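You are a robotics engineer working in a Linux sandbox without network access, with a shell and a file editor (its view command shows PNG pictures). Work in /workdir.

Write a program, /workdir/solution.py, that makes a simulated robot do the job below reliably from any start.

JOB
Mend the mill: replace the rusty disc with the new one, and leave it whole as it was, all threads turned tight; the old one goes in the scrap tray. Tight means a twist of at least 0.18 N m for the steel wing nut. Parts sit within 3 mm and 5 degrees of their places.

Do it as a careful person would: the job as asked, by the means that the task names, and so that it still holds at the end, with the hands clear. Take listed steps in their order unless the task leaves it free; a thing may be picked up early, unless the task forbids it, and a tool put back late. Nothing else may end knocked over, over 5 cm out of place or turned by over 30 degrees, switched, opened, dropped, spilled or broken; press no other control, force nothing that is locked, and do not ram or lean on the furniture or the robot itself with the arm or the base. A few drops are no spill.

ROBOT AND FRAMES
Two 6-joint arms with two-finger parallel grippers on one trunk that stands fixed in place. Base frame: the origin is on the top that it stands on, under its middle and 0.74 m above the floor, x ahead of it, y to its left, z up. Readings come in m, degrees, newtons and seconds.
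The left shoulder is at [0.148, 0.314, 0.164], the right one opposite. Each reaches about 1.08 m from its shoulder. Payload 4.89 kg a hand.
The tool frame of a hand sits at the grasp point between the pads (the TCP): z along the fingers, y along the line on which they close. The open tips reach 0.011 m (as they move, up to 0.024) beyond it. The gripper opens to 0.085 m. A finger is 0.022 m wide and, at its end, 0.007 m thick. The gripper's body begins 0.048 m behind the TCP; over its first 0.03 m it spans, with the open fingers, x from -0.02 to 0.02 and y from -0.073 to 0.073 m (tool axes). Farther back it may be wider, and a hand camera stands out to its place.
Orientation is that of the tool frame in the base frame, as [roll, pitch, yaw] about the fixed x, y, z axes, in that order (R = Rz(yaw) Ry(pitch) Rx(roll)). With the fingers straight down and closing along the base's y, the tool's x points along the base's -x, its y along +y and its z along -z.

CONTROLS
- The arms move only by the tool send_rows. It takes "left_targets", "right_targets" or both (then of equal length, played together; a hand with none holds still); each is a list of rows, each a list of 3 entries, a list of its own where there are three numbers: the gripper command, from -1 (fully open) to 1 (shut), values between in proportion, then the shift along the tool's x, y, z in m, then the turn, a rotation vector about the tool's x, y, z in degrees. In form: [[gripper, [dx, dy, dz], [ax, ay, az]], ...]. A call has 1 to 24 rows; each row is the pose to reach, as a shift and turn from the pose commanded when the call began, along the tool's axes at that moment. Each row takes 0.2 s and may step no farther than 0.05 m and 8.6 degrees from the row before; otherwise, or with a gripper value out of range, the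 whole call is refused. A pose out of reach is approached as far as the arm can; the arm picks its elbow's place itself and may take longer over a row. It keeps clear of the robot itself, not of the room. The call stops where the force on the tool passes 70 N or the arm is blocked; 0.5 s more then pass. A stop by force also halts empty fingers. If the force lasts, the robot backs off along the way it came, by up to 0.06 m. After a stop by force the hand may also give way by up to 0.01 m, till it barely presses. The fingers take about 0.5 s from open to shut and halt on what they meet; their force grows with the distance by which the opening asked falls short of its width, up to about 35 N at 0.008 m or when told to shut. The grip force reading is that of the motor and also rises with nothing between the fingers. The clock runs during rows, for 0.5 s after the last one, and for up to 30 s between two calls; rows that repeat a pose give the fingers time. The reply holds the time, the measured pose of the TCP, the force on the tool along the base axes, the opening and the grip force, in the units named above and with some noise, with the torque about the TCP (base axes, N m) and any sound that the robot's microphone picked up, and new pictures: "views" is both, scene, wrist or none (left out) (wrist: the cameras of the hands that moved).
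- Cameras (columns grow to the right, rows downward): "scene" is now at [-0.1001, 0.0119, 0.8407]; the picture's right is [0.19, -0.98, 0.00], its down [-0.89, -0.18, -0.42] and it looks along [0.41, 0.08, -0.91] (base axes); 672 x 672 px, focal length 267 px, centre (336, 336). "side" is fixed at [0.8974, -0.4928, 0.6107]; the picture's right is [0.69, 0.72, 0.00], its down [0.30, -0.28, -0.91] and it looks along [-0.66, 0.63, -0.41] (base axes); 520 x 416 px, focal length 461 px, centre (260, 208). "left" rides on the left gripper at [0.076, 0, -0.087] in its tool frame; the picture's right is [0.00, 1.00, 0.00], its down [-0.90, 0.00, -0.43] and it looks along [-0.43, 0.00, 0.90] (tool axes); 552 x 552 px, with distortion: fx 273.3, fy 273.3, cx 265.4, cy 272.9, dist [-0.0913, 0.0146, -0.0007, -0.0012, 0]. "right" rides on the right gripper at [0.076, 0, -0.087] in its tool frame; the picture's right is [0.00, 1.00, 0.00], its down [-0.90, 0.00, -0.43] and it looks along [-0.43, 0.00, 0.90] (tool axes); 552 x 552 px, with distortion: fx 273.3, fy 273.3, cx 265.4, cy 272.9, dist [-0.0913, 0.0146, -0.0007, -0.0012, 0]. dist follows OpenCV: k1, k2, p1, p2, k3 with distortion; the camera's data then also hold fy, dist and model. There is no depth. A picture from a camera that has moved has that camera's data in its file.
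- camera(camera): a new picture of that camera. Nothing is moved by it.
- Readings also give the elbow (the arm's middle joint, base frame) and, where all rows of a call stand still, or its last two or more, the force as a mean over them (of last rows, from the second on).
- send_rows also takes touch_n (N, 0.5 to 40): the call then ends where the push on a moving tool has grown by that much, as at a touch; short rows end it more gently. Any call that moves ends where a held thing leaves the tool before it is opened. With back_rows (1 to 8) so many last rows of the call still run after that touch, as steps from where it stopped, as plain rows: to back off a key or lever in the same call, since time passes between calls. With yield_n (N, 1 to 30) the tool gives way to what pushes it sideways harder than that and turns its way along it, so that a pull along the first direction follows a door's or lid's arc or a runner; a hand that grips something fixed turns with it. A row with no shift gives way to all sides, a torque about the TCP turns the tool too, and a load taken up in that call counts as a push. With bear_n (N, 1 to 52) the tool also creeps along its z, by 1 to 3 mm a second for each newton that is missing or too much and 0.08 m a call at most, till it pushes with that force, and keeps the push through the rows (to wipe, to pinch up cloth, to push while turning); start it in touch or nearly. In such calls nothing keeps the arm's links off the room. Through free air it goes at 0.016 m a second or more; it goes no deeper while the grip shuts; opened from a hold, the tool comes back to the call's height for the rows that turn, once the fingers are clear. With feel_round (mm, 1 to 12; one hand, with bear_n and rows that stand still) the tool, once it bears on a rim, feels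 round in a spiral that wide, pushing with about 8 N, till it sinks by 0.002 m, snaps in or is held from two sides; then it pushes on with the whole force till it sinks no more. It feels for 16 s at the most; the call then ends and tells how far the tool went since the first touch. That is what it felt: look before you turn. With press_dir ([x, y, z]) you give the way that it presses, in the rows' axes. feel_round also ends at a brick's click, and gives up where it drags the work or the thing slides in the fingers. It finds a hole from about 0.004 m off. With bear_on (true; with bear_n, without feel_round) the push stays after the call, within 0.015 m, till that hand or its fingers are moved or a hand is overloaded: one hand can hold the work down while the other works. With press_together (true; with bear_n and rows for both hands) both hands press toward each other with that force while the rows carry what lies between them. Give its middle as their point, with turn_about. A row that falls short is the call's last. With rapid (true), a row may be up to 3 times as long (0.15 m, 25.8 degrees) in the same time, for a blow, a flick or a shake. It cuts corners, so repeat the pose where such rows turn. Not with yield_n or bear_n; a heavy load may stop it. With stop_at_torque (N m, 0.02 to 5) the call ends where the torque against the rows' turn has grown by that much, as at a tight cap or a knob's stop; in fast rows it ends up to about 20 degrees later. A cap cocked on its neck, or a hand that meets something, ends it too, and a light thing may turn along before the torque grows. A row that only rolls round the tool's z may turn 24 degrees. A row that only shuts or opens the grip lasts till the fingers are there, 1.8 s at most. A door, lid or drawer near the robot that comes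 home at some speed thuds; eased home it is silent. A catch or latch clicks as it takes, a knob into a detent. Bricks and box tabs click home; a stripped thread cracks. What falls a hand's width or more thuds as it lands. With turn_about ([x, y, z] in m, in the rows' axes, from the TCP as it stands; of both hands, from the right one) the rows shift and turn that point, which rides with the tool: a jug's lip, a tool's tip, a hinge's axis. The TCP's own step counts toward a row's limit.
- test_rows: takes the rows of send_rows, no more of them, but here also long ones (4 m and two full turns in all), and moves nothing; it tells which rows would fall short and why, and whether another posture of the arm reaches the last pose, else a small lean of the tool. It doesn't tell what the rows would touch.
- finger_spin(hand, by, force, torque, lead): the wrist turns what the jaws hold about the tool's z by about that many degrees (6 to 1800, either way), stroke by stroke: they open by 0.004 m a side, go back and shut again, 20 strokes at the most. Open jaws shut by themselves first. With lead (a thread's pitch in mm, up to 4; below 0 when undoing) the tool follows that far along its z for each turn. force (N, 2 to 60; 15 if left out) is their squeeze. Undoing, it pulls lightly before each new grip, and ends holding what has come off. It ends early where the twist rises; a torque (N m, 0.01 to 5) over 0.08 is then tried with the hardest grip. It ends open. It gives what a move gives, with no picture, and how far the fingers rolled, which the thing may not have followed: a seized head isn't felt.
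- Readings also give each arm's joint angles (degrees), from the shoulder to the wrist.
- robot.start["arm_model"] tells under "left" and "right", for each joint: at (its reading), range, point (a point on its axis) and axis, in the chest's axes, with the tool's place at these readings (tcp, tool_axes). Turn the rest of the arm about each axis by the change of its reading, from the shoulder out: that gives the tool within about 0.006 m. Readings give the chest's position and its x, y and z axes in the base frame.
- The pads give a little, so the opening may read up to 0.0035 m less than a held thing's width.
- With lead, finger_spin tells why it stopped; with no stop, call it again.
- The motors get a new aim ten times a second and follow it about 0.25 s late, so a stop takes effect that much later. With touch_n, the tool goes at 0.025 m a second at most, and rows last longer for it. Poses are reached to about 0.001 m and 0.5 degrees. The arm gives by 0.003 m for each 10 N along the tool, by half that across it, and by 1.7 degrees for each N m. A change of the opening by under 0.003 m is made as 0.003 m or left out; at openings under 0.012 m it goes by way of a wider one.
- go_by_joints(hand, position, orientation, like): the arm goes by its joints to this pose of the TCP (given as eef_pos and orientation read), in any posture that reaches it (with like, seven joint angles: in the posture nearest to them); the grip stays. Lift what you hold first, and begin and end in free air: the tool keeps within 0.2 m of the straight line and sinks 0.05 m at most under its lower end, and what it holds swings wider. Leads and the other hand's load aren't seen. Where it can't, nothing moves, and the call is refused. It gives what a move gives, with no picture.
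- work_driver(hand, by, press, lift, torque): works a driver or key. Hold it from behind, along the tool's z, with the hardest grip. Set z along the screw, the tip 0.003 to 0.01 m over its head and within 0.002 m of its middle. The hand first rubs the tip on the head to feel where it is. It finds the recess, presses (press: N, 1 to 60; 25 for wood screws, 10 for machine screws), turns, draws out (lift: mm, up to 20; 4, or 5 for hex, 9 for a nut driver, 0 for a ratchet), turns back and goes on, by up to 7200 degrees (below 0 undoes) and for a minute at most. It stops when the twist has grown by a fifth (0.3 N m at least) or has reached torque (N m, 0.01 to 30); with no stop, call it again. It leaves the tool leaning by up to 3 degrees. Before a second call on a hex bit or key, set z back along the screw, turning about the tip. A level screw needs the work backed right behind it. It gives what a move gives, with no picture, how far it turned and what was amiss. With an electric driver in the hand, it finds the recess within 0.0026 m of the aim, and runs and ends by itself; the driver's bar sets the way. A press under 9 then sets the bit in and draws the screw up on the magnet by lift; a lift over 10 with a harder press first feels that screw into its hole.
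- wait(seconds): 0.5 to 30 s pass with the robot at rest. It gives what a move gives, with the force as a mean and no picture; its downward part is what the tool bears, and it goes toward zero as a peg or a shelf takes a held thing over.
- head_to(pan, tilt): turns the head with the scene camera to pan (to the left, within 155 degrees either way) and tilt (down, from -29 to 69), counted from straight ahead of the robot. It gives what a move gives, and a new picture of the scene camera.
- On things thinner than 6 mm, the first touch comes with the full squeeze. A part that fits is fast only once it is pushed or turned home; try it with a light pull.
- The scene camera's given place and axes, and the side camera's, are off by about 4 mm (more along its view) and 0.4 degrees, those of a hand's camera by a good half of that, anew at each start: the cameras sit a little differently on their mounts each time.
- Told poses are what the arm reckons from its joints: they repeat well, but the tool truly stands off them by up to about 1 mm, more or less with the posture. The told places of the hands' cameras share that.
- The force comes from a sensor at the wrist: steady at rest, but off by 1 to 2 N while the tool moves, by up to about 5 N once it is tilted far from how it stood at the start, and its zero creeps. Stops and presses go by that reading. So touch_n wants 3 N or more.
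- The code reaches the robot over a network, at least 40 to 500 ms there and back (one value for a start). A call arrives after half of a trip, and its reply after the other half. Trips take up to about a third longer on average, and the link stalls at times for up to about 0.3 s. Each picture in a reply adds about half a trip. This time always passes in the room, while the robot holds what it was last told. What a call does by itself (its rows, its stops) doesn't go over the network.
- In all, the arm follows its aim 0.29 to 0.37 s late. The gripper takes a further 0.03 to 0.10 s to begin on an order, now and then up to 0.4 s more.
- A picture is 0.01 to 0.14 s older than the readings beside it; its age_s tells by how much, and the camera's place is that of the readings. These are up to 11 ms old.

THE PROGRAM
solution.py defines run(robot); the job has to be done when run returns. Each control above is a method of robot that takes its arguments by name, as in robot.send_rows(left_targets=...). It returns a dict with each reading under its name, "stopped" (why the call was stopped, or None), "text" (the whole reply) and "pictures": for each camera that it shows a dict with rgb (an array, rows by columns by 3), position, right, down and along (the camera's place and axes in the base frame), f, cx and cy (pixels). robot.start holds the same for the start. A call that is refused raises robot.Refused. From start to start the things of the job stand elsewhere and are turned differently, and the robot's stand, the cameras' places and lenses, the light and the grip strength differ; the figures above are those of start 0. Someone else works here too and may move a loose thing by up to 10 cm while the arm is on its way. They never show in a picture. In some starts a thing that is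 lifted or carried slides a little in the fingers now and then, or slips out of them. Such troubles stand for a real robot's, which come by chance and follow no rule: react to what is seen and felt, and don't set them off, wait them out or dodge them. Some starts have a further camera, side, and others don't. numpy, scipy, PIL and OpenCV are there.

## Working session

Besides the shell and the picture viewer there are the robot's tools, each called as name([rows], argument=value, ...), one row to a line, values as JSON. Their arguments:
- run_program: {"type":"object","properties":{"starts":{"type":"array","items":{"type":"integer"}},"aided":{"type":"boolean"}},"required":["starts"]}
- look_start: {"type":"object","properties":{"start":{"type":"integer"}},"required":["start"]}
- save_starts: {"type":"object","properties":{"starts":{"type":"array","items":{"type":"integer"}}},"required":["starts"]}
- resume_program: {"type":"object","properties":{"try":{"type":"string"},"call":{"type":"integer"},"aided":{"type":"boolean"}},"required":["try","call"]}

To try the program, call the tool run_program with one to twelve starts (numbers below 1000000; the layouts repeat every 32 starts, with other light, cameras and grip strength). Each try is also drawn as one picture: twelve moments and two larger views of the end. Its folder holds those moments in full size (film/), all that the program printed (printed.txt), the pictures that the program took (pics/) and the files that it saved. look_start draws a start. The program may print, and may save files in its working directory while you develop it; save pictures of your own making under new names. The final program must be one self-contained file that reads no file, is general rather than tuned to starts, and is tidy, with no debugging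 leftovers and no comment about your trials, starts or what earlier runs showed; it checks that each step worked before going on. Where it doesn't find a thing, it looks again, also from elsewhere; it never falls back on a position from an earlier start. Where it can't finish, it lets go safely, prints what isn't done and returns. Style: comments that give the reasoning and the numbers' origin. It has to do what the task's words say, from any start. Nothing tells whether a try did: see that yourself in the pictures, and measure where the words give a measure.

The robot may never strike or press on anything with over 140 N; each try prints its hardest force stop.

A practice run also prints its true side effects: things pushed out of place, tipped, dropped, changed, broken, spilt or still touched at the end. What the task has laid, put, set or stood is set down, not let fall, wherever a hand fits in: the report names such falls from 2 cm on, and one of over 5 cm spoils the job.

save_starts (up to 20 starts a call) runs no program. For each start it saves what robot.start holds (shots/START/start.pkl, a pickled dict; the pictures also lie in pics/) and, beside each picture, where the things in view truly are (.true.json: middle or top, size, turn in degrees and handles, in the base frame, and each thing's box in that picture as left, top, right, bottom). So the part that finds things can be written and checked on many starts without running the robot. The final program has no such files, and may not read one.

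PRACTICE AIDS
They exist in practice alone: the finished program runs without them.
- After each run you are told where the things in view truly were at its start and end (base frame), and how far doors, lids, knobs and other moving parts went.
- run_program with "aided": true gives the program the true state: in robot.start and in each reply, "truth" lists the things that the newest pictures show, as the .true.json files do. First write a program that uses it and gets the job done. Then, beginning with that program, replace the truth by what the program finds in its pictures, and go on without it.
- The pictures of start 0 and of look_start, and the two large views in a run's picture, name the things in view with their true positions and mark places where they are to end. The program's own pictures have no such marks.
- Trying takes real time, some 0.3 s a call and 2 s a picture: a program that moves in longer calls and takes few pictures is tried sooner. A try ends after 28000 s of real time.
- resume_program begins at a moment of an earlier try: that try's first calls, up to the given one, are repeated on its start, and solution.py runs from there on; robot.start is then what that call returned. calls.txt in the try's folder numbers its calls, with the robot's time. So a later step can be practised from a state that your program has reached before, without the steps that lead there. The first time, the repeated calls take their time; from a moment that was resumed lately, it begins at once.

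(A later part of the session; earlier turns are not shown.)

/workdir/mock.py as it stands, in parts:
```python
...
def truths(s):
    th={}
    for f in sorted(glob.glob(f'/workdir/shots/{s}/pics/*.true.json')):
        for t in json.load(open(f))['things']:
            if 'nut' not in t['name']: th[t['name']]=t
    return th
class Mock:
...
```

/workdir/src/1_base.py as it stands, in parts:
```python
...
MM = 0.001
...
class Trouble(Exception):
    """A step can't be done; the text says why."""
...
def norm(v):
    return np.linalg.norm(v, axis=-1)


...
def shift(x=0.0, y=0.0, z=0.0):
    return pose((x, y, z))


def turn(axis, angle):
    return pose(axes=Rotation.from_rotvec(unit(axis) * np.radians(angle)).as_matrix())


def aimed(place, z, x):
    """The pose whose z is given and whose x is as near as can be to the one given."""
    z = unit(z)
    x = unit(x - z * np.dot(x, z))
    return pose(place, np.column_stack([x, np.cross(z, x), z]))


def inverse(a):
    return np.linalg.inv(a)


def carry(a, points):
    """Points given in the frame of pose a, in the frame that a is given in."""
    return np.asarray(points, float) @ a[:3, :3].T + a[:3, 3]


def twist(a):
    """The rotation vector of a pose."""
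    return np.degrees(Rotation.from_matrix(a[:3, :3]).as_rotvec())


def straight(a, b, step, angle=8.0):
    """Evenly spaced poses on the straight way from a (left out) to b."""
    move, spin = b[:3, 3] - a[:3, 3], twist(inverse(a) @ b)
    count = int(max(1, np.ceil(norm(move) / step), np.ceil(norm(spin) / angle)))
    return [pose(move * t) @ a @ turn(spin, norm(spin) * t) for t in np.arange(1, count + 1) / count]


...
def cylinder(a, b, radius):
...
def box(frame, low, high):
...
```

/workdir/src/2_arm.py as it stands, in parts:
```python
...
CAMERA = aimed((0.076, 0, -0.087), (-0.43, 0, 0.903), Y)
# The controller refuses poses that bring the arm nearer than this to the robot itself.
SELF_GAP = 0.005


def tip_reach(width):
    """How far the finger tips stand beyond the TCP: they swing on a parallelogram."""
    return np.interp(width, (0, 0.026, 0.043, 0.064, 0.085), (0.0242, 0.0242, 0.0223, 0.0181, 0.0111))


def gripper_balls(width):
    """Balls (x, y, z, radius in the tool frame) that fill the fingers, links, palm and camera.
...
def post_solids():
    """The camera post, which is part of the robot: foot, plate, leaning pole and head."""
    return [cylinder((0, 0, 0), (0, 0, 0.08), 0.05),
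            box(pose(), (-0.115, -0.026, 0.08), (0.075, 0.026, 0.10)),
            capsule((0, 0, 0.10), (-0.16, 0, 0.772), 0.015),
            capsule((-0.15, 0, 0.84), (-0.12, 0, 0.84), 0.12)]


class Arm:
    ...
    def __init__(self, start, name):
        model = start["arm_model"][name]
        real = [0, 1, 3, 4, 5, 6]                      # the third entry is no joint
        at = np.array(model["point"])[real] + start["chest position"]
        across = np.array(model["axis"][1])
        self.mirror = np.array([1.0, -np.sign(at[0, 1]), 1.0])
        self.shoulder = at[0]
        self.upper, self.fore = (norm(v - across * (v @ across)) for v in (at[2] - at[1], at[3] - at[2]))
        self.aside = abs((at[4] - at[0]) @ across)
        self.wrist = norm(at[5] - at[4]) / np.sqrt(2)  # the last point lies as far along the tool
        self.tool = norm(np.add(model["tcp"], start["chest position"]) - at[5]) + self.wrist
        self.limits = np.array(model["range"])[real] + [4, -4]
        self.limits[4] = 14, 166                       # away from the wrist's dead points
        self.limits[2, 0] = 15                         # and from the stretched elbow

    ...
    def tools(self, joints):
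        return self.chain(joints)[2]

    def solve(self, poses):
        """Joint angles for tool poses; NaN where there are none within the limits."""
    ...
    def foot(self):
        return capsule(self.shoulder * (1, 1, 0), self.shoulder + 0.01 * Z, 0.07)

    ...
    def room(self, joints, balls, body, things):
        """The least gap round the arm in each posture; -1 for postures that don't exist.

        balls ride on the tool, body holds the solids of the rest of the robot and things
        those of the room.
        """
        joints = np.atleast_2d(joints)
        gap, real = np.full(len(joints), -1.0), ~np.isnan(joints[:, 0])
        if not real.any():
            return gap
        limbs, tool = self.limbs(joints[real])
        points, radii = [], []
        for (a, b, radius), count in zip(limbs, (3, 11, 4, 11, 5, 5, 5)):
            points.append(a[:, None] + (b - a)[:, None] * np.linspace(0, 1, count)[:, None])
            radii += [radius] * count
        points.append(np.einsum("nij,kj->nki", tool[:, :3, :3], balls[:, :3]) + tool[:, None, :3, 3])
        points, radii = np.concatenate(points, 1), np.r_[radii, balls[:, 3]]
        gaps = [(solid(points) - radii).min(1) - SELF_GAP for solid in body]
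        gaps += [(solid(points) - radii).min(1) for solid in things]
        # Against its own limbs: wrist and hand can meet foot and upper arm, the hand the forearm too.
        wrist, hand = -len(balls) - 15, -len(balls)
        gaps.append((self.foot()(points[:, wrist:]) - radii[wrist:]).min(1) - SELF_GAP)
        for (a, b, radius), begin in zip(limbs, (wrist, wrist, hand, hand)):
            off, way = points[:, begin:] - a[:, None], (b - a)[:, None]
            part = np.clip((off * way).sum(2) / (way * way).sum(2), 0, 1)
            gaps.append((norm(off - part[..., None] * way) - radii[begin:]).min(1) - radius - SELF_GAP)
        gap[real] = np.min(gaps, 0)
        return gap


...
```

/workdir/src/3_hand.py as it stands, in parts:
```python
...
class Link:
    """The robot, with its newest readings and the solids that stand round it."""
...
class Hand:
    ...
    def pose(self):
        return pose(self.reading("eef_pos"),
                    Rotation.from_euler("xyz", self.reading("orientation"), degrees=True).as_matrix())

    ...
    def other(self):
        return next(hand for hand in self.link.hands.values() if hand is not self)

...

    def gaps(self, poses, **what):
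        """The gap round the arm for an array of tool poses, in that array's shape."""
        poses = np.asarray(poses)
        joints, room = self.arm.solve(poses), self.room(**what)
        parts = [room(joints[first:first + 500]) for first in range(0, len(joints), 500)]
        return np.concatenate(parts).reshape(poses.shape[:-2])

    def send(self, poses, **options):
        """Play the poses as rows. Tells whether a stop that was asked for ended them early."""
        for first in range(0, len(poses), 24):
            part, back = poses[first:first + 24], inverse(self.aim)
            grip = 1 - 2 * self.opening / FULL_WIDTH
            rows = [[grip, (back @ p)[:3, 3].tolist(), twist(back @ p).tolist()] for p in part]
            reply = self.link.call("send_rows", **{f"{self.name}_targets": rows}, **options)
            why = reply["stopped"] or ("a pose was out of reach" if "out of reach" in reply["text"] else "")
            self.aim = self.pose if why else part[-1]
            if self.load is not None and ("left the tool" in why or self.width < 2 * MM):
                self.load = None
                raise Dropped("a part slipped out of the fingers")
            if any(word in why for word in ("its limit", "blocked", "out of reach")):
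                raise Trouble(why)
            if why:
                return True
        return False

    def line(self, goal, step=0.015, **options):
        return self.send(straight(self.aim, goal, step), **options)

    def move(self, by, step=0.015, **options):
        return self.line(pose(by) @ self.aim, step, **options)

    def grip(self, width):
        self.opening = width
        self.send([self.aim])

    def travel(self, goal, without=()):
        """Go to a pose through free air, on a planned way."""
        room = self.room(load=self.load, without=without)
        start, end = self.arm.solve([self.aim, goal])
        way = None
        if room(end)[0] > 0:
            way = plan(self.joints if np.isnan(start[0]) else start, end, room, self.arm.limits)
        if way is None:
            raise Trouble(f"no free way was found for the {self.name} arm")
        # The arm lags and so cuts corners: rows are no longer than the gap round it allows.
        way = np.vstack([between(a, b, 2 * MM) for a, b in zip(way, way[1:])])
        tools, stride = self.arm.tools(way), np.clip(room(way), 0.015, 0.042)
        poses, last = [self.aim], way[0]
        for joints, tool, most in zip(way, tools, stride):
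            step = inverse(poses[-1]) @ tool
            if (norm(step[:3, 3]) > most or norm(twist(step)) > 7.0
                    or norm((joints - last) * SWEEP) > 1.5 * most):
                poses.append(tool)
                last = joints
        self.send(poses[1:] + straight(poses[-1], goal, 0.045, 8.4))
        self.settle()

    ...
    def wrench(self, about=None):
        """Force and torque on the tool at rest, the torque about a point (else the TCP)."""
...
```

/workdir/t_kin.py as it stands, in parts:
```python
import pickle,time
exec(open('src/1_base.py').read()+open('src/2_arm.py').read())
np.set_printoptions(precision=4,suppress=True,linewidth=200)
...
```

```bash
cd /workdir && ls runs/021_start0; grep -rhoE "stopped in row [0-9]+ \([a-z ]+\): .{20,330}" runs/*/calls.txt runs/*/printed.txt | sed -E 's/row [0-9]+/row N/' | awk '{k=substr($0,1,75); if(length($0)>length(b[k])) b[k]=$0} END{for(k in b) print b[k]}' | cut -c1-400; tail -5 runs/021_start0/calls.txt | cut -c1-400
```

```text
calls.txt
film
film.png
pics
printed.txt
solution.py
stopped in row N (right hand): the force on the tool passed its limit at 84 N (the readings are from after the stop); the commanded pose is now the measured one ['stops so far: 14, the hardest at 93 N', 'stopped in row 4 (right hand): the force on the tool passed its limit at 84 N (the readings are from after the stop); the commanded pose is now the measured 
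stopped in row N (right hand): the force on the tool passed its limit at 75 N (the readings are from after the stop); the commanded pose is now the measured one ['stops so far: 2, the hardest at 93 N', 'stopped in row 5 (right hand): the force on the tool passed its limit at 75 N (the readings are from after the stop); the commanded pose is now the measured o
stopped in row N (right hand): the force on the tool passed its limit at 93 N (the readings are from after the stop); the commanded pose is now the measured one ['stops so far: 1, the hardest at 93 N', 'stopped in row 2 (right hand): the force on the tool passed its limit at 93 N (the readings are from after the stop); the commanded pose is now the measured o
stopped in row N (left hand): it sank and bears again, or is held from two sides; the commanded pose is now the measured one ['the left tool went since the first touch: [-0.0004, -0.0011, 0.0003]']
stopped in row N (left hand): the force on the tool passed its limit at 77 N (th 
stopped in row N (right hand): the force on the tool passed its limit at 76 N (the readings are from after the stop); the commanded pose is now the measured one ['stops so far: 11, the hardest at 93 N', 'stopped in row 4 (right hand): the force on the tool passed its limit at 76 N (the readings are from after the stop); the commanded pose is now the measured 
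stopped in row N (right hand): the force on the tool passed its limit at 77 N (the readings are from after the stop); the commanded pose is now the measured one ['stops so far: 9, the hardest at 93 N', 'stopped in row 4 (right hand): the force on the tool passed its limit at 77 N (the readings are from after the stop); the commanded pose is now the measured o
stopped in row N (left hand): the force on the tool passed its limit a
stopped in row N (right hand): the force on the tool passed its limit at 78 N (the readings are from after the stop); the commanded pose is now the measured one ['stops so far: 4, the hardest at 93 N', 'stopped in row 4 (right hand): the force on the tool passed its limit at 78 N (the readings are from after the stop); the commanded pose is now the measured o
stopped in row N (right hand): the force on the tool passed its limit at 79 N (the readings are from after the stop); the commanded pose is now the measured one ['stops so far: 5, the hardest at 93 N', 'stopped in row 4 (right hand): the force on the tool passed its limit at 79 N (the readings are from after the stop); the commanded pose is now the measured o
stopped in row N (left hand): the held thing left the tool; the comman
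stopped in row N (right hand): the force on the tool changed by as much as was asked; the commanded pose now lies on the row's line, as far along as the tool got
stopped in row N (left hand): the force on the tool changed by as much as was asked; the commanded pose now lies on the row's line, as far along as t 
stopped in row N (left hand): the force on the tool passed its limit at 70 N (th 
stopped in row N (right hand): the force on the tool changed 
stopped in row N (right hand): the force on the tool passed its limit at 80 N (the readings are from after the stop); the commanded pose is now the measured one ['stops so far: 3, the hardest at 93 N', 'stopped in row 5 (right hand): the force on the tool passed its limit at 80 N (the readings are from after the stop); the commanded pose is now the measured o
stopped in row N (right hand): the force on the tool passed its limit at 81 N (the readings are from after the stop); the commanded pose is now the measured one ['stops so far: 24, the hardest at 93 N', 'stopped in row 4 (right hand): the force on the tool passed its limit at 81 N (the readings are from after the stop); the commanded pose is now the measured 
stopped in row N (right hand): the force on the tool passed its limit at 72 N (the readings are from after the stop); the commanded pose is now the measured one ['stops so far: 1, the hardest at 72 N', 'stopped in row 1 (right hand): the force on the tool passed its limit at 72 N (the readings are from after the stop); the commanded pose is now the measured o
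stopped in row N (left hand): the held thing left the tool; the commanded pose i 
stopped in row N (right hand): the force on the tool passed its limit at 82 N (the readings are from after the stop); the commanded pose is now the measured one ['stops so far: 7, the hardest at 93 N', 'stopped in row 4 (right hand): the force on the tool passed its limit at 82 N (the readings are from after the stop); the commanded pose is now the measured o
stopped in row N (left hand): the force on the tool changed by as muc
stopped in row N (right hand): the force on the tool passed its limit at 83 N (the readings are from after the stop); the commanded pose is now the measured one ['stops so far: 8, the hardest at 93 N', 'stopped in row 4 (right hand): the force on the tool passed its limit at 83 N (the readings are from after the stop); the commanded pose is now the measured o
96 225.7 s send_rows
97 226.8 s send_rows
98 229.4 s send_rows
99 234.7 s send_rows
100 236.4 s send_rows
```

```bash
cd /workdir && python3 - <<'EOF'
s=open('src/2_arm.py').read()
s=s.replace('''# The controller refuses poses that bring the arm nearer than this to the robot itself.
SELF_GAP = 0.005
''','''# The controller refuses poses that bring the arm nearer than this to the robot itself. For
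# that check it takes the gripper for a rod 0.1 m thick (both probed with test_rows).
SELF_GAP = 0.005
GUARD = np.array([(0, 0, z, 0.049) for z in (-0.06, -0.085, -0.11)])
''')
a=s.index("        points.append(np.einsum(");b=s.index("        gap[real] = np.min")
s=s[:a]+'''        balls = np.vstack([GUARD, balls])
        points.append(np.einsum("nij,kj->nki", tool[:, :3, :3], balls[:, :3]) + tool[:, None, :3, 3])
        hand = len(radii)
        wrist, guard = hand - 15, slice(hand, hand + len(GUARD))
        points, radii = np.concatenate(points, 1), np.r_[radii, balls[:, 3]]
        to_body, to_things = radii.copy(), radii.copy()
        to_body[:guard.stop] += SELF_GAP
        to_things[guard] = 0
        gaps = [(solid(points) - to_body).min(1) for solid in body]
        gaps += [(solid(points) - to_things).min(1) for solid in things]
        # Against its own limbs: wrist and hand can meet foot and upper arm, the hand the forearm too.
        gaps.append((self.foot()(points[:, wrist:]) - to_body[wrist:]).min(1))
        for (a, b, radius), begin in zip(limbs, (wrist, wrist, hand, hand)):
            off, way = points[:, begin:] - a[:, None], (b - a)[:, None]
            part = np.clip((off * way).sum(2) / (way * way).sum(2), 0, 1)
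            gaps.append((norm(off - part[..., None] * way) - to_body[begin:]).min(1) - radius)
'''+s[b:]
open('src/2_arm.py','w').write(s)

s=open('src/3_hand.py').read()
a=s.index("    def gaps(self");b=s.index("    def send(self")
s=s[:a]+'''    def gaps(self, ways, **what):
        """The least gap round the arm along each of some ways (equally long lists of poses)."""
        ways = np.asarray(ways)
        joints, room = self.arm.solve(ways), self.room(**what)
        gaps = np.concatenate([room(joints[first:first + 500]) for first in range(0, len(joints), 500)])
        # A joint that would have to unwind by a full turn on the way rules that way out.
        leaps = np.abs(np.diff(joints.reshape(len(ways), -1, 6), axis=1)) > 90
        return np.where(leaps.any((1, 2)), -1, gaps.reshape(len(ways), -1).min(1))

    def best(self, options, way, cost, purpose, **what):
        """The option whose way leaves most room. More than 12 mm counts no extra; cost is in m."""
        gaps = self.gaps([way(*option) for option in options], **what)
        score = np.where(gaps > 0, np.minimum(gaps, 0.012) - [cost(*option) for option in options], -np.inf)
        if score.max() == -np.inf:
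            raise Trouble(f"there is no room to {purpose}")
        return options[int(np.argmax(score))]

'''+s[b:]
s=s.replace('''            self.aim = self.pose if why else part[-1]
''','''            if "row's line" in why:                    # a touch leaves the aim on the way
                way = [p for a, b in zip([self.aim] + part, part) for p in straight(a, b, 0.2 * MM)]
                self.aim = min(way, key=lambda p, at=self.pose: norm(p[:3, 3] - at[:3, 3]))
            else:
                self.aim = self.pose if why else part[-1]
''')
open('src/3_hand.py','w').write(s)
EOF
cat > src/4_world.py <<'EOF'
# ---------------------------------------------------------------- the mill and its parts
# Sizes were measured in close pictures. The mill's frame lies on the shaft, in the plane where
# the nuts seat: x up, z out of the mill. A part's frame lies in its flat face, z along its bore.

SHAFT_HEIGHT = 0.125
STUD = 0.060                  # the two studs lie this far to either side of the shaft
STUD_TIP = 0.013
THREAD = 0.006                # a nut is free after six turns of 1 mm
DISC_HOME = -0.053            # where the disc's face lies when it is home
# The disc leaves the shaft after 31 mm. With the yoke 37 mm back it can be lifted out between
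# the sleeves with 3 mm to spare on both sides, and the yoke still hangs on the studs.
DISC_OUT, YOKE_OUT = 0.034, 0.037
TRAY_SIZE, TRAY_FLOOR, TRAY_WALL = np.array([0.144, 0.124]), 0.004, 0.030


def mill_pose(x, y, heading):
    return aimed((x, y, SHAFT_HEIGHT), turn(Z, heading)[:3, 0], Z)


def rods(frame, *rows):
    """Cylinders from rows of (end, end, radius) in mm."""
    return [cylinder(*carry(frame, np.array([a, b]) * MM), radius * MM) for a, b, radius in rows]


def mill_solids(mill):
    return rods(mill,
                ((80, 0, -144), (116, 0, -144), 55), ((55, 0, -144), (80, 0, -144), 50),    # hopper
                ((30, 0, -144), (55, 0, -144), 36),
                ((0, 0, -210), (0, 0, -79), 32), ((0, 0, -84), (0, 0, -53), 45),            # body, bell
                ((0, -62, -66), (0, 62, -66), 12),                                          # lugs
                ((-125, 0, -121), (0, 0, -121), 26), ((-125, 0, -124), (-110, 0, -124), 64),  # stand
                ((-105, 0, -204), (0, 0, -204), 14), ((-95, 0, -302), (-95, 0, -204), 17))  # crank


def yoke_solids(mill, slide):
    yoke = mill @ shift(z=slide)
    sleeves = [((0, v, -59), (0, v, 0), 7.8) for v in (-60, 60)]
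    studs = [((0, v, -59), (0, v, 13), 2.5) for v in (-60, 60)]
    return (rods(yoke, *sleeves, ((0, 0, -11), (0, 0, 26), 12)) + rods(mill, *studs)
            + [box(yoke, np.array([-7, -60, -8]) * MM, np.array([7, 60, 0]) * MM)])


def tray_solids(tray):
    """Its four walls, thickened by what its place may be off."""
    walls = []
    for axis in (0, 1):
        for side in (-1, 1):
            low, high = np.r_[-TRAY_SIZE / 2 - 0.008, 0], np.r_[TRAY_SIZE / 2 + 0.008, TRAY_WALL + 0.002]
            low[axis], high[axis] = np.sort(side * (TRAY_SIZE[axis] / 2 + np.array([-0.004, 0.008])))
            walls.append(box(tray, low, high))
    return walls


def ring(radius, height, size, count):
    angles = np.arange(count) * 2 * np.pi / count
    return [(radius * np.cos(a), radius * np.sin(a), height, size) for a in angles]


class Kind:
    """The shape of a part and where the fingers take it (given in mm)."""

    def __init__(self, radius, steps, balls, gauge, pad_height, pad_depth, opening):
        self.radius, self.gauge, self.opening = radius * MM, gauge * MM, opening * MM
        self.steps, self.balls = steps, np.array(balls) * MM
        self.pad_height, self.pad_depth = pad_height * MM, pad_depth * MM

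    def solids(self, frame):
        return rods(frame, *[((0, 0, low), (0, 0, high), radius) for low, high, radius in self.steps])

    def load(self, hold):
        """Its balls in the frame of a tool that holds it so."""
        return np.column_stack([carry(inverse(hold), self.balls[:, :3]), self.balls[:, 3]])


def side_hold(tilt, height, depth):
    """The tool in a part's frame: coming from +x, tilted from the bore's axis by so much, with
    the camera towards the part's face and the finger tips reaching past the axis by depth."""
    lean = turn(Y, tilt)[:3, :3]
    along = -lean[:, 2]
    return aimed(Z * height + along * (depth - tip_reach(0)), along, lean[:, 0])


# The nut is pinched flat by both wings, above its hub; the disc by its hub.
NUT = Kind(18, [(0, 20, 18)], [(0, 0, 7, 7), (10, 0, 13, 7), (-10, 0, 13, 7)], 4.5, 22.5, 17, 44)
DISC = Kind(42, [(0, 10, 42), (10, 42, 14)], ring(37, 5, 5.5, 20) + ring(22, 6, 6, 8) + [(0, 0, 29, 14)],
            27.5, 28, 12, 40)
EOF
cat > t.py <<'EOF'
import numpy as np
ns={};exec(''.join(open('src/'+f).read() for f in('1_base.py','2_arm.py','3_hand.py','4_world.py')),ns)
print(ns['side_hold'](75,.0225,.017).round(3))
from lib0 import grip
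print(grip(np.array([0,0,1.]),75,up=np.array([1.,0,0])).round(3))
EOF
python3 t.py
```

```text
[[ 0.259  0.    -0.966  0.007]
 [ 0.    -1.    -0.     0.   ]
 [-0.966  0.    -0.259  0.024]
 [ 0.     0.     0.     1.   ]]
[[ 0.259  0.    -0.966]
 [ 0.    -1.    -0.   ]
 [-0.966  0.    -0.259]]
```

```bash
cd /workdir && cat > src/6_job.py <<'EOF'
# ---------------------------------------------------------------- the job
# The camera post stands right before the mill, so no hand can face a nut squarely. A hand
# from above turns it like a pawl instead: one open finger pushes the upper wing over, the other
# pushes it down and round, half a turn for each loop. The points (mm from the stud: the second
# finger's inner face across, the tips up) come from a plane contact model and leave 3 mm of
# play all round; the third number is how far from upright the wing has been pushed by then.
PAWL_WIDTH = 0.034
STROKES = ([(-10.5, -14, -25), (-15, 0, -25), (-18, 5, -25), (-21, 9, -25), (-25, 10, -20),
            (-33, 12, 15), (-42, 10, 48), (-48, 7, 68), (-50, 8, 70)],
           [(-46, 11, 70), (-28, 13.5, 70), (-10, 14.5, 70), (-7, 11, 70), (-11, 2, 92),
            (-10.5, -10, 140), (-9, -17, 155)])
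FIRST_FREE = (3, 2)           # the point of each stroke that can be reached straight from above
TIGHT = 0.30                  # N m: well over the 0.18 asked, as the reading is good to 0.05


def backed(tool, by):
    return tool @ shift(z=-by)


def raised(tool, by):
    return shift(z=by) @ tool


class Job:
    def __init__(self, robot):
        self.link = Link(robot)
        self.things = self.link.things
        self.eyes = Eyes(self.link)
        self.hand = self.mill = None
        self.holds = {}                                # part -> the tool's pose in its frame
        self.seats = {}                                # part -> its frame where it came off the mill
        self.spots = {}                                # part -> its frame where it was stood
        self.slide = 0.0                               # how far the yoke is out

    def on_mill(self, side, out, lean=0):
        return self.mill @ shift(0, side * STUD, out) @ turn(Z, lean)

    @property
    def outward(self):
        return self.mill[:3, 2]

    # ---- getting ready

    def prepare(self):
        self.hand = self.eyes.survey()
        self.mill = self.eyes.mill
        self.things["mill"], self.things["yoke"] = mill_solids(self.mill), yoke_solids(self.mill, 0)
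        self.things["rusty disc"] = DISC.solids(self.on_mill(0, DISC_HOME))
        for side in (-1, 1):
            self.things[f"nut {side}"] = NUT.solids(self.on_mill(side, 0))

    # ---- holding things

    def reach(self, tool, opening, name, by=0.04):
        """Bring the open fingers round a part, along their length."""
        hand = self.hand
        hand.travel(backed(tool, by), opening)
        if hand.line(tool, 0.01, touch_n=8):
            hand.line(backed(tool, by))
            raise Trouble(f"the fingers met something on their way to the {name}")

    def clasp(self, gauge, name):
        """Shut the fingers on something that thick, and let the arm follow it sideways."""
        hand = self.hand
        hand.grip(0)
        if abs(hand.width - gauge) > 0.002 + gauge / 10:
            raise Trouble(f"the fingers missed the {name}")
        hand.line(hand.aim @ shift(y=(inverse(hand.aim) @ hand.pose)[1, 3]))

    def lower(self, tool, name):
        """Set what is held down until it is felt to stand; tool is where that is expected."""
        hand = self.hand
        hand.line(raised(tool, 0.007))
        if not hand.line(raised(tool, -0.008), 0.8 * MM, touch_n=3.5):
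            raise Trouble(f"the {name} wasn't felt to stand")

    def let_go(self, opening):
        self.hand.load = None
        self.hand.grip(opening)

    def free_spots(self, kind):
        """Frames on the bare table close to its front edge, x towards the edge.

        With a part upright in the side hold the camera is below the table's top, so it has
        to hang beyond the edge, which allows 90 mm at most.
        """
        edge, solids = self.eyes.edge, [s for name, group in self.things.items() if name != "room" for s in group]
        solids += post_solids() + [hand.arm.foot() for hand in self.link.hands.values()]
        spots = [edge @ shift(-inset, along, 0) for inset in (0.09, 0.075, 0.06) for along in np.arange(-0.48, 0.49, 0.03)]
        places = np.array([spot[:3, 3] for spot in spots]) + Z * 0.01
        gaps = np.min([solid(places) for solid in solids], 0)
        return [spot @ turn(Z, yaw) for spot, gap in zip(spots, gaps) if gap > kind.radius + 0.035
                for yaw in (0, -15, 15, -30, 30, -45, 45)]

    def spot_cost(self, spot):
        inside = inverse(self.eyes.edge) @ spot
        return 0.008 * abs(inside[1, 3]) + 0.1 * inside[0, 3] + 0.00002 * norm(twist(inside))

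    def stand(self, name, kind, hold, spot):
        """Carry a part to a spot and leave it standing there."""
        hand, tool = self.hand, spot @ hold
        hand.travel(raised(tool, 0.03))
        self.lower(tool, name)
        self.spots[name] = hand.aim @ inverse(hold)
        self.let_go(kind.opening)
        hand.line(backed(hand.aim, 0.045))
        self.things[name] = kind.solids(spot)

    def take(self, name, kind):
        """Take a part from the spot where it was stood, in its side hold."""
        hand, hold = self.hand, self.holds[name]
        self.reach(self.spots[name] @ hold, kind.opening, name, 0.045)
        self.clasp(kind.gauge, name)
        del self.things[name]
        hand.load = kind.load(hold)
        hand.move(Z * 0.03, 0.01)

    def push_on(self, home, name):
        """Push what is held onto its stud or shaft, until the tool is at home."""
        hand = self.hand

        def short():
            return (hand.pose[:3, 3] - home[:3, 3]) @ self.outward
        hand.line(pose(-0.004 * self.outward) @ home, 1.5 * MM, touch_n=6)
        if short() > 0.003:
            hand.send([hand.aim] * 3, bear_n=8, feel_round=4, press_dir=(-self.outward @ hand.aim[:3, :3]).tolist())
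        if short() > 0.003:
            raise Trouble(f"the {name} didn't go on")

    # ---- the nuts

    def pawl(self, side, way, lean, out, points):
        """Tool poses for points of the strokes; way is 1 to undo, and the nut is so far out."""
        frame = self.on_mill(side, out, lean)
        tool = side_hold(90, 0.0215, tip_reach(0) - tip_reach(PAWL_WIDTH))
        return [frame @ shift(up * MM, -way * (across * MM + PAWL_WIDTH / 2), 0) @ tool for across, up, _ in points]

    def pawl_lean(self, side, way):
        """The lean about the stud that keeps the loop best clear of knob and post."""
        def poses(lean):
            loop = [p for out in (0, THREAD) for p in self.pawl(side, way, lean, out, STROKES[0] + STROKES[1])]
            return loop + [backed(loop[-1], 0.06)]
        return self.hand.best([(lean,) for lean in range(-30, 31, 5)], poses, lambda lean: abs(lean) * 0.0001,
                              "turn a nut", width=PAWL_WIDTH, without=[f"nut {side}"])[0]

    def enter_pawl(self, side, way, lean, out, wings):
        """Lower the fingers beside wings that stand at that angle; tells which stroke is next."""
        stroke = int((way * (wings - lean) + 30) % 180 > 100)
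        entry = self.pawl(side, way, lean, out, STROKES[stroke])[FIRST_FREE[stroke]]
        self.reach(entry, PAWL_WIDTH, "nut", 0.03)
        return stroke

    def undo_nut(self, side):
        hand, name = self.hand, f"nut {side}"

        def poses(tilt, lean):
            hold = side_hold(tilt, NUT.pad_height, NUT.pad_depth)
            on, off = (self.on_mill(side, out, lean) @ hold for out in (THREAD, STUD_TIP + 0.005))
            return [backed(on, 0.04), on, off, backed(off, 0.04)]
        tilt, slant = hand.best([(tilt, lean) for tilt in (75, 79, 83) for lean in range(-45, 46, 5)], poses,
                                lambda tilt, lean: abs(lean) * 0.00008 + (tilt - 75) * 0.0004,
                                "take a nut off", width=NUT.opening, without=[name])
        lean = self.pawl_lean(side, 1)
        stroke = self.enter_pawl(side, 1, lean, 0, 0)
        points = STROKES[stroke][FIRST_FREE[stroke]:] + STROKES[1 - stroke]
        if hand.send(self.pawl(side, 1, lean, 0, points), touch_n=25):
            raise Trouble("a nut doesn't turn")
        loop = STROKES[stroke] + STROKES[1 - stroke]
        rows = [p for count in range(1, 13) for p in self.pawl(side, 1, lean, min(count * 0.0005, THREAD), loop)]
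        # The last loop leaves the wings just short of the pinch, which so turns the nut on, not back.
        lags = [(slant - lean - angle) % 180 for _, _, angle in loop]
        last = max(index for index, lag in enumerate(lags) if lag == min(lags))
        hand.send(rows + self.pawl(side, 1, lean, THREAD, loop[:last + 1]))
        hand.line(backed(hand.aim, 0.045))

        hold = self.holds[name] = side_hold(tilt, NUT.pad_height, NUT.pad_depth)
        self.reach(self.on_mill(side, THREAD, slant) @ hold, NUT.opening, "nut")
        self.clasp(NUT.gauge, "nut")
        self.seats[name] = hand.aim @ inverse(hold)
        del self.things[name]
        hand.load = NUT.load(hold)
        if hand.move(self.outward * (STUD_TIP + 0.005 - THREAD), 3 * MM, touch_n=10):
            raise Trouble("a nut is still on its thread")
        hand.line(backed(hand.aim, 0.04))
        spot, = hand.best([(spot,) for spot in self.free_spots(NUT)],
                          lambda spot: [raised(spot @ hold, 0.03), spot @ hold, backed(spot @ hold, 0.045)],
                          self.spot_cost, "stand a nut", width=NUT.opening)
        self.stand(name, NUT, hold, spot)

    def fit_nut(self, side):
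        hand, name = self.hand, f"nut {side}"
        self.take(name, NUT)
        # It was pinched while it hung on the stud, half of its 2 mm of play too low.
        home = raised(self.seats[name] @ self.holds[name], 0.0007)
        before = pose(self.outward * (STUD_TIP + 0.005 - THREAD)) @ home
        hand.travel(backed(before, 0.04))
        hand.line(before)
        self.push_on(home, "nut")
        self.let_go(PAWL_WIDTH)
        hand.line(backed(hand.aim, 0.04))
        self.things[name] = NUT.solids(self.on_mill(side, THREAD))

    def tighten_nut(self, side):
        hand, name = self.hand, f"nut {side}"
        lean, stud = self.pawl_lean(side, -1), self.on_mill(side, 0)[:3, 3]
        first = self.enter_pawl(side, -1, lean, THREAD, twist(inverse(self.mill) @ self.seats[name])[2])
        rest = hand.wrench()

        def twist_felt():
            force, torque = (now - then for now, then in zip(hand.wrench(), rest))
            return (torque + np.cross(hand.pose[:3, 3] - stud, force)) @ self.outward, norm(force)

        # 24 strokes run the nut down its thread; a few more allow for a late start of the thread.
        for count in range(32):
            stroke = (first + count) % 2
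            points = STROKES[stroke][0 if count else FIRST_FREE[stroke]:]
            rows = self.pawl(side, -1, lean, max(THREAD - count * 0.00025, 0), points)
            if not hand.send(rows, touch_n=10):
                continue
            # Resistance: go on a millimetre at a time, and read the twist about the stud.
            way = [p for a, b in zip(rows, rows[1:]) for p in straight(a, b, MM)]
            at = int(np.argmin([norm(p[:3, 3] - hand.aim[:3, 3]) for p in way]))
            for index in range(at, len(way)):
                hand.send([way[index]])
                torque, force = twist_felt()
                if torque > TIGHT or force > 50:
                    hand.send(way[max(index - 9, 0):index][::-3])
                    hand.line(backed(hand.aim, 0.045))
                    if torque < TIGHT or count < 18:
                        raise Trouble("a nut jams before it is down")
                    self.things[name] = NUT.solids(self.on_mill(side, 0))
                    return
        hand.line(backed(hand.aim, 0.045))
        raise Trouble("a nut doesn't come tight")

    # ---- the yoke and the discs

    def slide_yoke(self, goal):
        """Slide the yoke along its studs by a sleeve, between the bar and the disc."""
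        hand = self.hand

        def tool(side, tilt, lean, slide):
            return self.on_mill(side, slide, lean) @ side_hold(tilt, -0.024, 0.011)

        def poses(*grasp):
            return [backed(tool(*grasp, self.slide), 0.04), tool(*grasp, self.slide),
                    tool(*grasp, goal), backed(tool(*grasp, goal), 0.04)]
        grasp = hand.best([(side, tilt, lean) for side in (-1, 1) for tilt in (75, 85) for lean in (-15, 0, 15)],
                          poses, lambda side, tilt, lean: abs(lean) * 0.0002 + (85 - tilt) * 0.0001,
                          "slide the yoke", width=0.03, without=["yoke"])
        self.reach(tool(*grasp, self.slide), 0.03, "yoke")
        self.clasp(0.0155, "yoke")
        start, beyond = hand.pose[:3, 3], 0.003 if goal == 0 else 0
        hand.move(self.outward * (goal - beyond - self.slide), 3 * MM, touch_n=10)
        self.slide += (hand.pose[:3, 3] - start) @ self.outward
        self.things["yoke"] = yoke_solids(self.mill, self.slide)
        self.let_go(0.03)
        hand.line(backed(hand.aim, 0.04))
        if abs(self.slide - goal) > 0.0025:
            raise Trouble("the yoke sticks on its studs")

    def draw_disc(self):
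        hand = self.hand

        def poses(tilt, lean):
            hold = side_hold(tilt, DISC.pad_height, DISC.pad_depth)
            home, off = (self.on_mill(0, DISC_HOME + out, lean) @ hold for out in (0, DISC_OUT))
            return [backed(home, 0.04), home, off, raised(off, 0.03), raised(off, 0.06)]
        tilt, lean = hand.best([(tilt, lean) for tilt in range(60, 81, 3) for lean in range(-25, 26, 5)], poses,
                               lambda tilt, lean: abs(lean) * 0.0001 + abs(tilt - 69) * 0.0002,
                               "draw the disc", width=DISC.opening, without=["rusty disc"])
        hold = self.holds["new disc"] = side_hold(tilt, DISC.pad_height, DISC.pad_depth)
        self.reach(self.on_mill(0, DISC_HOME, lean) @ hold, DISC.opening, "rusty disc")
        self.clasp(DISC.gauge, "rusty disc")
        self.seats["new disc"] = hand.aim @ inverse(hold)
        del self.things["rusty disc"]
        hand.load = DISC.load(hold)
        if hand.move(self.outward * DISC_OUT, 4 * MM, touch_n=15) or hand.move(Z * 0.06, 5 * MM, touch_n=10):
            raise Trouble("the rusty disc doesn't come free")

    def scrap_disc(self):
        """Lay the rusty disc in the tray: rim first, as the camera keeps it from lying flat."""
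        hand, hold = self.hand, self.holds["new disc"]
        tray = self.eyes.tray

        def tool(yaw, tip):
            rim = tray @ shift(z=TRAY_FLOOR) @ turn(Z, yaw) @ shift(x=-DISC.radius)
            return rim @ turn(Y, -tip) @ shift(x=DISC.radius) @ hold

        def poses(*how):
            return [raised(tool(*how), 0.04), tool(*how), backed(tool(*how), 0.05)]
        how = hand.best([(yaw, tip) for yaw in range(0, 360, 10) for tip in range(5, 31, 5)], poses,
                        lambda yaw, tip: tip * 0.0006, "reach into the tray", width=DISC.opening)
        hand.travel(poses(*how)[0])
        self.lower(tool(*how), "rusty disc")
        self.let_go(DISC.opening)
        hand.line(backed(hand.aim, 0.05))
        self.things["rusty disc"] = DISC.solids(tray @ shift(z=TRAY_FLOOR))

    def fetch(self, name, kind):
        """Move a part from where it stands to a spot where the side hold can take it."""
        hand, place, final = self.hand, self.eyes.find(name), self.holds[name]

        def top_hold(tilt, flip):
            return side_hold(tilt, 0.03, 0.014) @ turn(Z, flip)

        def poses(yaw, *how):
            tool = place @ turn(Z, yaw) @ top_hold(*how)
            return [backed(tool, 0.05), tool, raised(tool, 0.02)]
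        yaw, *how = hand.best([(yaw, tilt, flip) for yaw in range(0, 360, 15) for tilt in (0, 15, 30, 45) for flip in (0, 180)],
                              poses, lambda yaw, tilt, flip: tilt * 0.0002, f"pick up the {name}", width=0.055, without=[name])
        hold = top_hold(*how)
        self.reach(poses(yaw, *how)[1], 0.055, name, 0.05)
        self.clasp(kind.gauge, name)
        del self.things[name]
        hand.load = kind.load(hold)
        hand.move(Z * 0.02, 0.01)

        # Each pinch centres the hub one way; set crosswise, the two centre it both ways.
        def both(spot, cross):
            first, second = spot @ turn(Z, cross) @ hold, spot @ final
            return [raised(first, 0.03), first, backed(first, 0.045)], [backed(second, 0.045), second, raised(second, 0.03)]
        options = [(spot, cross) for spot in self.free_spots(kind) for cross in (-90, 90)]
        fine = hand.gaps([both(*option)[0] for option in options], width=kind.opening) > 0.008
        spot, cross = hand.best([o for o, ok in zip(options, fine) if ok], lambda *o: both(*o)[1],
                                lambda spot, cross: self.spot_cost(spot), f"stand the {name}", width=kind.opening)
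        self.stand(name, kind, turn(Z, cross) @ hold, spot)
        self.spots[name] = spot

    def fit_disc(self):
        hand = self.hand
        self.take("new disc", DISC)
        home = self.seats["new disc"] @ self.holds["new disc"]
        before = pose(self.outward * DISC_OUT) @ home
        hand.travel(raised(before, 0.06))
        if hand.line(before, 5 * MM, touch_n=6):
            raise Trouble("the new disc doesn't go in before the shaft")
        self.push_on(home, "new disc")
        self.let_go(DISC.opening)
        hand.line(backed(hand.aim, 0.04))
        self.things["new disc"] = DISC.solids(self.on_mill(0, DISC_HOME))

    def steps(self):
        return [("prepare", self.prepare),
                ("undo 1", lambda: self.undo_nut(1)), ("undo -1", lambda: self.undo_nut(-1)),
                ("yoke out", lambda: self.slide_yoke(YOKE_OUT)),
                ("draw", self.draw_disc), ("scrap", self.scrap_disc),
                ("fetch", lambda: self.fetch("new disc", DISC)), ("fit disc", self.fit_disc),
                ("yoke in", lambda: self.slide_yoke(0)),
                ("fit 1", lambda: self.fit_nut(1)), ("tighten 1", lambda: self.tighten_nut(1)),
                ("fit -1", lambda: self.fit_nut(-1)), ("tighten -1", lambda: self.tighten_nut(-1))]


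EOF
python3 - <<'EOF'
s=open('/workdir/src/3_hand.py').read()
s=s.replace('''    def travel(self, goal, without=()):
        """Go to a pose through free air, on a planned way."""
        room = self.room(load=self.load, without=without)
''','''    def travel(self, goal, opening=None):
        """Go to a pose through free air, on a planned way; the fingers may change meanwhile."""
        if opening is not None:
            self.opening = opening
        room = self.room(max(self.width, self.opening), self.load)
''')
open('/workdir/src/3_hand.py','w').write(s)
EOF
cat > x_truth.py <<'EOF'
# stand-in for the vision module, from the truth
LAY={}
class Eyes:
    def __init__(s,link): s.link=link
    def survey(s):
        link=s.link;T=TRUTH(link)
        yk=T['mill yoke'];f=1 if abs(yk['yaw'])<90 else -1
        s.mill=mill_pose(0.1+f*0.024,yk['centre'][1],0 if f>0 else 180)
        s.edge=pose((0.1+f*0.2,yk['centre'][1],0))@turn(Z,0 if f>0 else 180)
        e=s.edge
        link.things['room']=[box(e,(-.7,-.6,-.12),(0,.6,0)),box(e,(-1,-2,-1),(-.71,2,2)),box(e,(-1,-1,-1),(2,-.635,2)),box(e,(-1,.6,-1),(0,2,.3))]
        if WALL2: link.things['room'].append(box(e,(-1,.635,-1),(2,1,2)))
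        t=T['nix scrap'];s.tray=pose((*t['top'][:2],0))@turn(Z,t['yaw']);link.things['tray']=tray_solids(s.tray)
        l=T['leaflet'];link.things['leaflet']=[box(pose((*l['centre'][:2],0))@turn(Z,l['yaw']),(-.22,-.105,0),(.22,.105,.28))]
        s.disc=pose((*T['new disc']['centre'][:2],0));link.things['new disc']=DISC.solids(s.disc)
        link.things["mill"], link.things["yoke"] = mill_solids(s.mill), yoke_solids(s.mill, 0)
        hand=link.hands['right' if f<0 else 'left'];idle=hand.other
        opts=[(idle.arm.tools([a,b,c,d,125,90])[0],a,b) for a in range(-90,121,15) for b in(0,-15) for c in(30,) for d in (120,)]
        out=lambda p,a,b:-0.01*(np.array([-np.sin(np.radians(a)),0,0])@s.mill[:3,2])+abs(b)*1e-5
        goal,a,b=idle.best(opts,lambda p,a,b:[p],out,'park')
        idle.travel(goal)
        return hand
    def find(s,name): return s.disc
EOF
cat > x_mock.py <<'EOF'
import sys,time,pickle,numpy as np,mock
src=''.join(open('src/'+f).read() for f in('1_base.py','2_arm.py','3_hand.py','4_world.py'))+open('x_truth.py').read()+open('src/6_job.py').read()
ns={};exec(src,ns);ns['WALL2']=int(sys.argv[1])
def alltruth(n):
    T={}
    for m in (n+32*k for k in (0,1,2,3,4,5)): T={**mock.truths(m),**T}
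    if n%32==0: T['leaflet']={'centre':[-.204,-.198,0],'yaw':90}
    return T
H,J=ns['Hand'],ns['Job']
ob=H.best
def best(s,options,way,cost,purpose,**w):
    o=ob(s,options,way,cost,purpose,**w);g=s.gaps([way(*o)],**w)[0]
    LOG.append(purpose.split()[0]+':'+','.join(str(int(x)) if np.ndim(x)==0 else '(%.2f %.2f)'%tuple(x[:2,3]) for x in o)+'|%.0f'%(g*1e3));return o
H.best=best
J.clasp=lambda s,g,n:(s.hand.grip(g),setattr(s.hand,'opening',g))
J.lower=lambda s,t,n:s.hand.line(t)
def tn(s,side):
    lean=s.pawl_lean(side,-1);s.enter_pawl(side,-1,lean,.006,0);s.hand.line(ns['backed'](s.hand.aim,.045))
J.tighten_nut=tn
def po(s,home,n): s.hand.line(home)
J.push_on=po
if __name__=='__main__':
  for n in map(int,sys.argv[2:]):
    T=alltruth(n)
    if any(k not in T for k in('mill yoke','nix scrap','leaflet','new disc')): print(n,'no truth',list(T));continue
    ns['TRUTH']=lambda l:T;LOG=[];t=time.time();m=mock.Mock(n,ns);job=J(m)
    for name,f in job.steps():
        try: f()
        except ns['Trouble'] as e:
            if 'sticks' in str(e): continue
            LOG.append(f'\n   FAIL {name}: {e}');break
    print(n,T['mill yoke']['centre'][1],'t',int(m.t),'cpu',int(time.time()-t),' '.join(LOG),flush=True)
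EOF
OMP_NUM_THREADS=1 python3 x_mock.py 0 0 1 2 3 17 19
```

```text
0 0.1 t 323 cpu 5 park:(0.19 -0.50),-30,-15|13 take:75,0|13 turn:0|7 stand:(0.21 0.07)|8 take:75,0|13 turn:-15|7 stand:(0.21 -0.26)|8 slide:-1,75,0|6 draw:72,0|5 reach:240,15|15 pick:15,45,0|12 stand:(0.23 -0.38),90|14 slide:-1,75,0|6 turn:15|7 turn:0|7
1 0.0 t 223 cpu 7 park:(0.06 0.03),90,0|60 take:75,30|14 turn:0|7 stand:(-0.01 -0.12)|8 take:75,-15|13 turn:-15|7 stand:(-0.01 -0.21)|8 slide:-1,75,0|6 draw:75,-20|3 reach:230,25|14 pick:45,15,0|18 
   FAIL fetch: there is no room to stand the new disc
2 -0.1 t 224 cpu 6 park:(0.07 0.03),90,0|52 take:83,-15|4 turn:-5|7 stand:(-0.03 -0.13)|7 take:75,0|13 turn:-15|7 stand:(-0.01 -0.28)|8 slide:-1,75,0|6 draw:72,0|5 reach:210,15|12 pick:180,45,0|8 
   FAIL fetch: there is no room to stand the new disc
3 0.1 t 76 cpu 4 park:(0.07 0.03),90,0|60 take:75,10|13 turn:0|7 
   FAIL undo 1: there is no room to stand a nut
17 -0.05 t 5 cpu 0 park:(0.06 0.03),90,0|60 
   FAIL undo 1: there is no room to take a nut off
19 0.05 t 76 cpu 0 park:(0.06 0.03),90,0|60 take:75,20|14 turn:0|7 
   FAIL undo 1: there is no room to stand a nut
```

```bash
cd /workdir && cat > t.py <<'EOF'
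import sys;sys.argv=['',0]
from x_mock import *
globals().update({k:v for k,v in ns.items() if not k.startswith('__')})
import x_mock
def setup(n):
    T=alltruth(n);ns['TRUTH']=lambda l:T;x_mock.LOG=[];job=J(mock.Mock(n,ns));job.prepare();return job
def why(job,P,width,without=()):
    h=job.hand;q=h.arm.solve(P)
    if np.isnan(q).any():
        lim=h.arm.limits.copy();h.arm.limits=np.array([[-180,180]]*6)+lim.mean(1)[:,None];q=h.arm.solve(P);h.arm.limits=lim
        return 'IK '+str(q[0].round())
    b=gripper_balls(width);r={'self':h.arm.room(q,b,[],[])[0]}
    for i,s in enumerate(post_solids()): r[f'post{i}']=h.arm.room(q,b,[s],[])[0]
    r['other']=h.arm.room(q,b,h.other.arm.solids(h.other.joints,.085),[])[0]
    for k,v in job.things.items():
        if k not in without:
            for i,s in enumerate(v): r[f'{k}{i}']=h.arm.room(q,b,[],[s])[0]
    k=min(r,key=r.get);return f'{k} {r[k]*1e3:.0f}'
if __name__=='__main__':
  job=setup(3);hold=side_hold(75,.0225,.017)
  for y in (-.1,-.15,-.2,-.25,-.3,-.4,.1):
    print(y,[why(job,pose((-.01,y,0))@turn(Z,180+yaw)@hold,.044) for yaw in(-45,-30,-15,0,15,30)])
  job=setup(17)
  for tilt in(75,83,88):
   for lean in range(-45,46,15):
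    hold=side_hold(tilt,.0225,.017);print(tilt,lean,[why(job,p,.044,['nut 1']) for p in(backed(job.on_mill(1,.006,lean)@hold,.04),job.on_mill(1,.006,lean)@hold,job.on_mill(1,.018,lean)@hold)])
  print(job.on_mill(1,0)[:3,3])
EOF
cp t.py t_why.py; python3 t_why.py
```

```text
-0.1 ['post2 -55', 'room3 -29', 'room3 -42', 'room3 -52', 'room3 -60', 'room3 -64']
-0.15 ['post2 -45', 'room3 -34', 'room3 -48', 'room3 -60', 'room3 -70', 'room3 -75']
-0.2 ['IK [105.  31. 120.  79. 119. 171.]', 'room3 -40', 'room3 -56', 'room3 -70', 'room3 -81', 'room3 -89']
-0.25 ['IK [106.  28. 127.  82. 117. 172.]', 'room3 -47', 'room3 -65', 'room3 -81', 'room3 -94', 'room3 -104']
-0.3 ['IK [109.  25. 133.  85. 115. 173.]', 'room3 -55', 'room3 -75', 'room3 -93', 'room3 -107', 'room3 -119']
-0.4 ['IK [116.  20. 145.  91. 109. 175.]', 'IK [128.  21. 144.  91. 111. 174.]', 'IK [140.  21. 144.  91. 115. 173.]', 'IK [151.  21. 144.  92. 118. 172.]', 'room3 -130', 'IK [173.  20. 147.  96. 126. 169.]']
0.1 ['room0 -24', 'post2 -43', 'post2 -51', 'room3 -31', 'room3 -34', 'room3 -33']
75 -45 ['yoke2 1', 'post2 -11', 'post2 -20']
75 -30 ['post2 -7', 'post2 -16', 'post2 -26']
75 -15 ['post2 -18', 'post2 -19', 'post2 -30']
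75 0 ['post2 -20', 'post2 -19', 'post2 -31']
75 15 ['post2 -23', 'post2 -21', 'post2 -30']
75 30 ['post2 -2', 'post2 -15', 'post2 -22']
75 45 ['post2 24', 'post1 -6', 'post1 -6']
83 -45 ['yoke2 -3', 'yoke2 -13', 'post2 -12']
83 -30 ['post2 5', 'yoke2 -11', 'post2 -18']
83 -15 ['post2 -4', 'post2 -10', 'post2 -21']
83 0 ['post2 -4', 'post2 -9', 'post2 -20']
83 15 ['post2 4', 'post2 -4', 'post2 -14']
83 30 ['post2 19', 'post1 -2', 'post2 -6']
83 45 ['post1 30', 'post1 -6', 'post1 -6']
88 -45 ['yoke2 -4', 'yoke2 -16', 'post2 -7']
88 -30 ['yoke2 6', 'yoke2 -11', 'post2 -12']
88 -15 ['post2 5', 'post2 -4', 'post2 -15']
88 0 ['post2 5', 'post2 -3', 'post2 -14']
88 15 ['post2 13', 'post2 1', 'post2 -9']
88 30 ['post2 25', 'post1 -2', 'post1 -2']
88 45 ['post1 31', 'post1 -5', 'post1 -5']
[0.076 0.01  0.125]
```

```bash
cd /workdir && sed -i 's/box(e,(-1,.6,-1),(0,2,.3))/box(e,(-1,.6,-1),(0,2,.06)),box(e,(-1,.8,-1),(0,2,.3)),box(e,(-1,.6,-1),(-.35,2,.3))/' x_truth.py && sed -i 's/\[real\] + \[4, -4\]/[real] + [2, -2]/' src/2_arm.py && cat > t.py <<'EOF'
from t_why import *
job=setup(1)
for tilt,h,d in((75,.0225,.017),(83,.0225,.011),(72,.028,.012)):
  hold=side_hold(tilt,h,d);print('tilt',tilt)
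  for y in (-.1,-.15,-.2,-.25,-.3,-.35,-.4,-.5):
    print(y,[why(job,pose((-.025,y,0))@turn(Z,180+yaw)@hold,.032).replace('IK','').replace(' ','').replace('.',',') for yaw in(-45,-30,-15,0,15,30,45)])
EOF
python3 t.py
```

```text
tilt 75
-0.1 ['post2-56', 'post1-21', 'post12', 'room08', 'room08', 'room08', 'room0-17']
-0.15 ['post2-37', 'post2-0', 'room08', 'room08', 'room08', 'room08', 'room0-9']
-0.2 ['post2-34', 'room08', 'room08', 'room08', 'room08', 'room08', 'room0-9']
-0.25 ['room0-9', 'room08', 'room08', 'room08', 'room08', 'room08', 'room0-9']
-0.3 ['[111,26,132,84,113,173,]', 'room08', 'room08', 'room08', 'room08', 'room08', 'room0-9']
-0.35 ['[114,23,138,87,110,174,]', 'room08', 'room08', 'room08', 'room08', 'room08', '[172,19,152,105,140,161,]']
-0.4 ['[118,21,143,90,106,176,]', '[130,22,142,89,109,175,]', '[141,22,141,90,113,174,]', 'self-3', 'self-8', '[173,21,145,94,125,169,]', '[-176,20,147,97,130,167,]']
-0.5 ['[131,18,151,94,94,179,]', '[145,20,146,91,95,179,]', '[158,21,143,89,97,178,]', '[170,22,140,88,99,177,]', '[-179,23,138,87,103,176,]', '[-168,24,137,86,107,175,]', '[-158,24,137,87,112,174,]']
tilt 83
-0.1 ['[104,45,98,61,121,176,]', '[110,43,103,65,130,174,]', 'post16', 'room08', 'room08', '[126,36,143,140,171,129,]', '[125,69,140,263,168,35,]']
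-0.15 ['[106,41,106,66,119,176,]', '[112,39,111,69,128,175,]', 'post17', 'room08', 'room08', '[131,31,144,117,167,149,]', '[132,67,151,239,173,69,]']
-0.2 ['[107,38,114,70,118,176,]', '[114,37,117,73,125,175,]', '[121,35,122,76,133,173,]', 'room08', 'room08', 'room08', '[141,39,158,156,171,131,]']
-0.25 ['[109,35,121,74,116,177,]', '[117,34,123,76,122,176,]', '[125,33,127,79,130,174,]', 'room08', 'room08', 'room08', 'room0-11']
-0.3 ['[112,33,127,78,113,177,]', '[121,32,129,79,119,176,]', '[130,31,131,81,125,175,]', '[139,30,135,84,131,174,]', 'room08', 'room08', 'room0-11']
-0.35 ['[115,31,133,81,110,177,]', '[125,31,134,82,114,177,]', '[136,30,135,83,119,176,]', '[145,30,137,85,124,175,]', '[155,29,139,87,129,174,]', '[165,28,143,91,135,173,]', '[174,27,147,95,140,172,]']
-0.4 ['[119,29,139,85,106,178,]', '[131,29,138,84,109,178,]', '[142,29,137,84,113,177,]', '[153,29,137,85,116,176,]', '[164,29,139,86,121,176,]', '[175,29,140,88,125,175,]', '[-175,28,143,90,129,174,]']
-0.5 ['[131,27,147,91,94,180,]', '[145,28,142,87,95,179,]', '[159,29,139,85,96,179,]', '[171,30,136,83,99,179,]', '[-178,31,134,81,103,178,]', '[-167,31,133,81,107,178,]', '[-157,31,132,81,112,177,]']
tilt 72
-0.1 ['post2-56', 'post1-30', 'post1-3', 'post114', 'room015', 'self12', 'room0-4']
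-0.15 ['post2-36', 'post2-4', 'room015', 'room015', 'room015', 'self14', 'room0-4']
-0.2 ['post2-35', 'room015', 'room015', 'room015', 'room015', 'room015', '[138,41,162,194,162,100,]']
-0.25 ['room0-4', 'room015', 'room015', 'room015', 'room015', 'room015', 'room0-4']
-0.3 ['room0-4', 'room015', 'room015', 'room015', 'room015', 'room015', 'room0-4']
-0.35 ['[114,20,138,87,110,173,]', 'room015', 'room015', 'room015', 'self14', 'self12', '[172,14,153,105,139,158,]']
-0.4 ['[118,17,143,89,106,175,]', '[130,18,142,89,109,174,]', 'self5', 'self1', 'self-3', '[173,16,145,94,125,167,]', '[-176,15,148,97,129,165,]']
-0.5 ['[131,13,151,92,94,179,]', '[145,15,147,90,95,179,]', '[158,17,143,88,96,178,]', '[170,19,140,87,99,177,]', '[-178,20,138,86,103,176,]', '[-168,20,137,86,107,174,]', 'room3-18']
```

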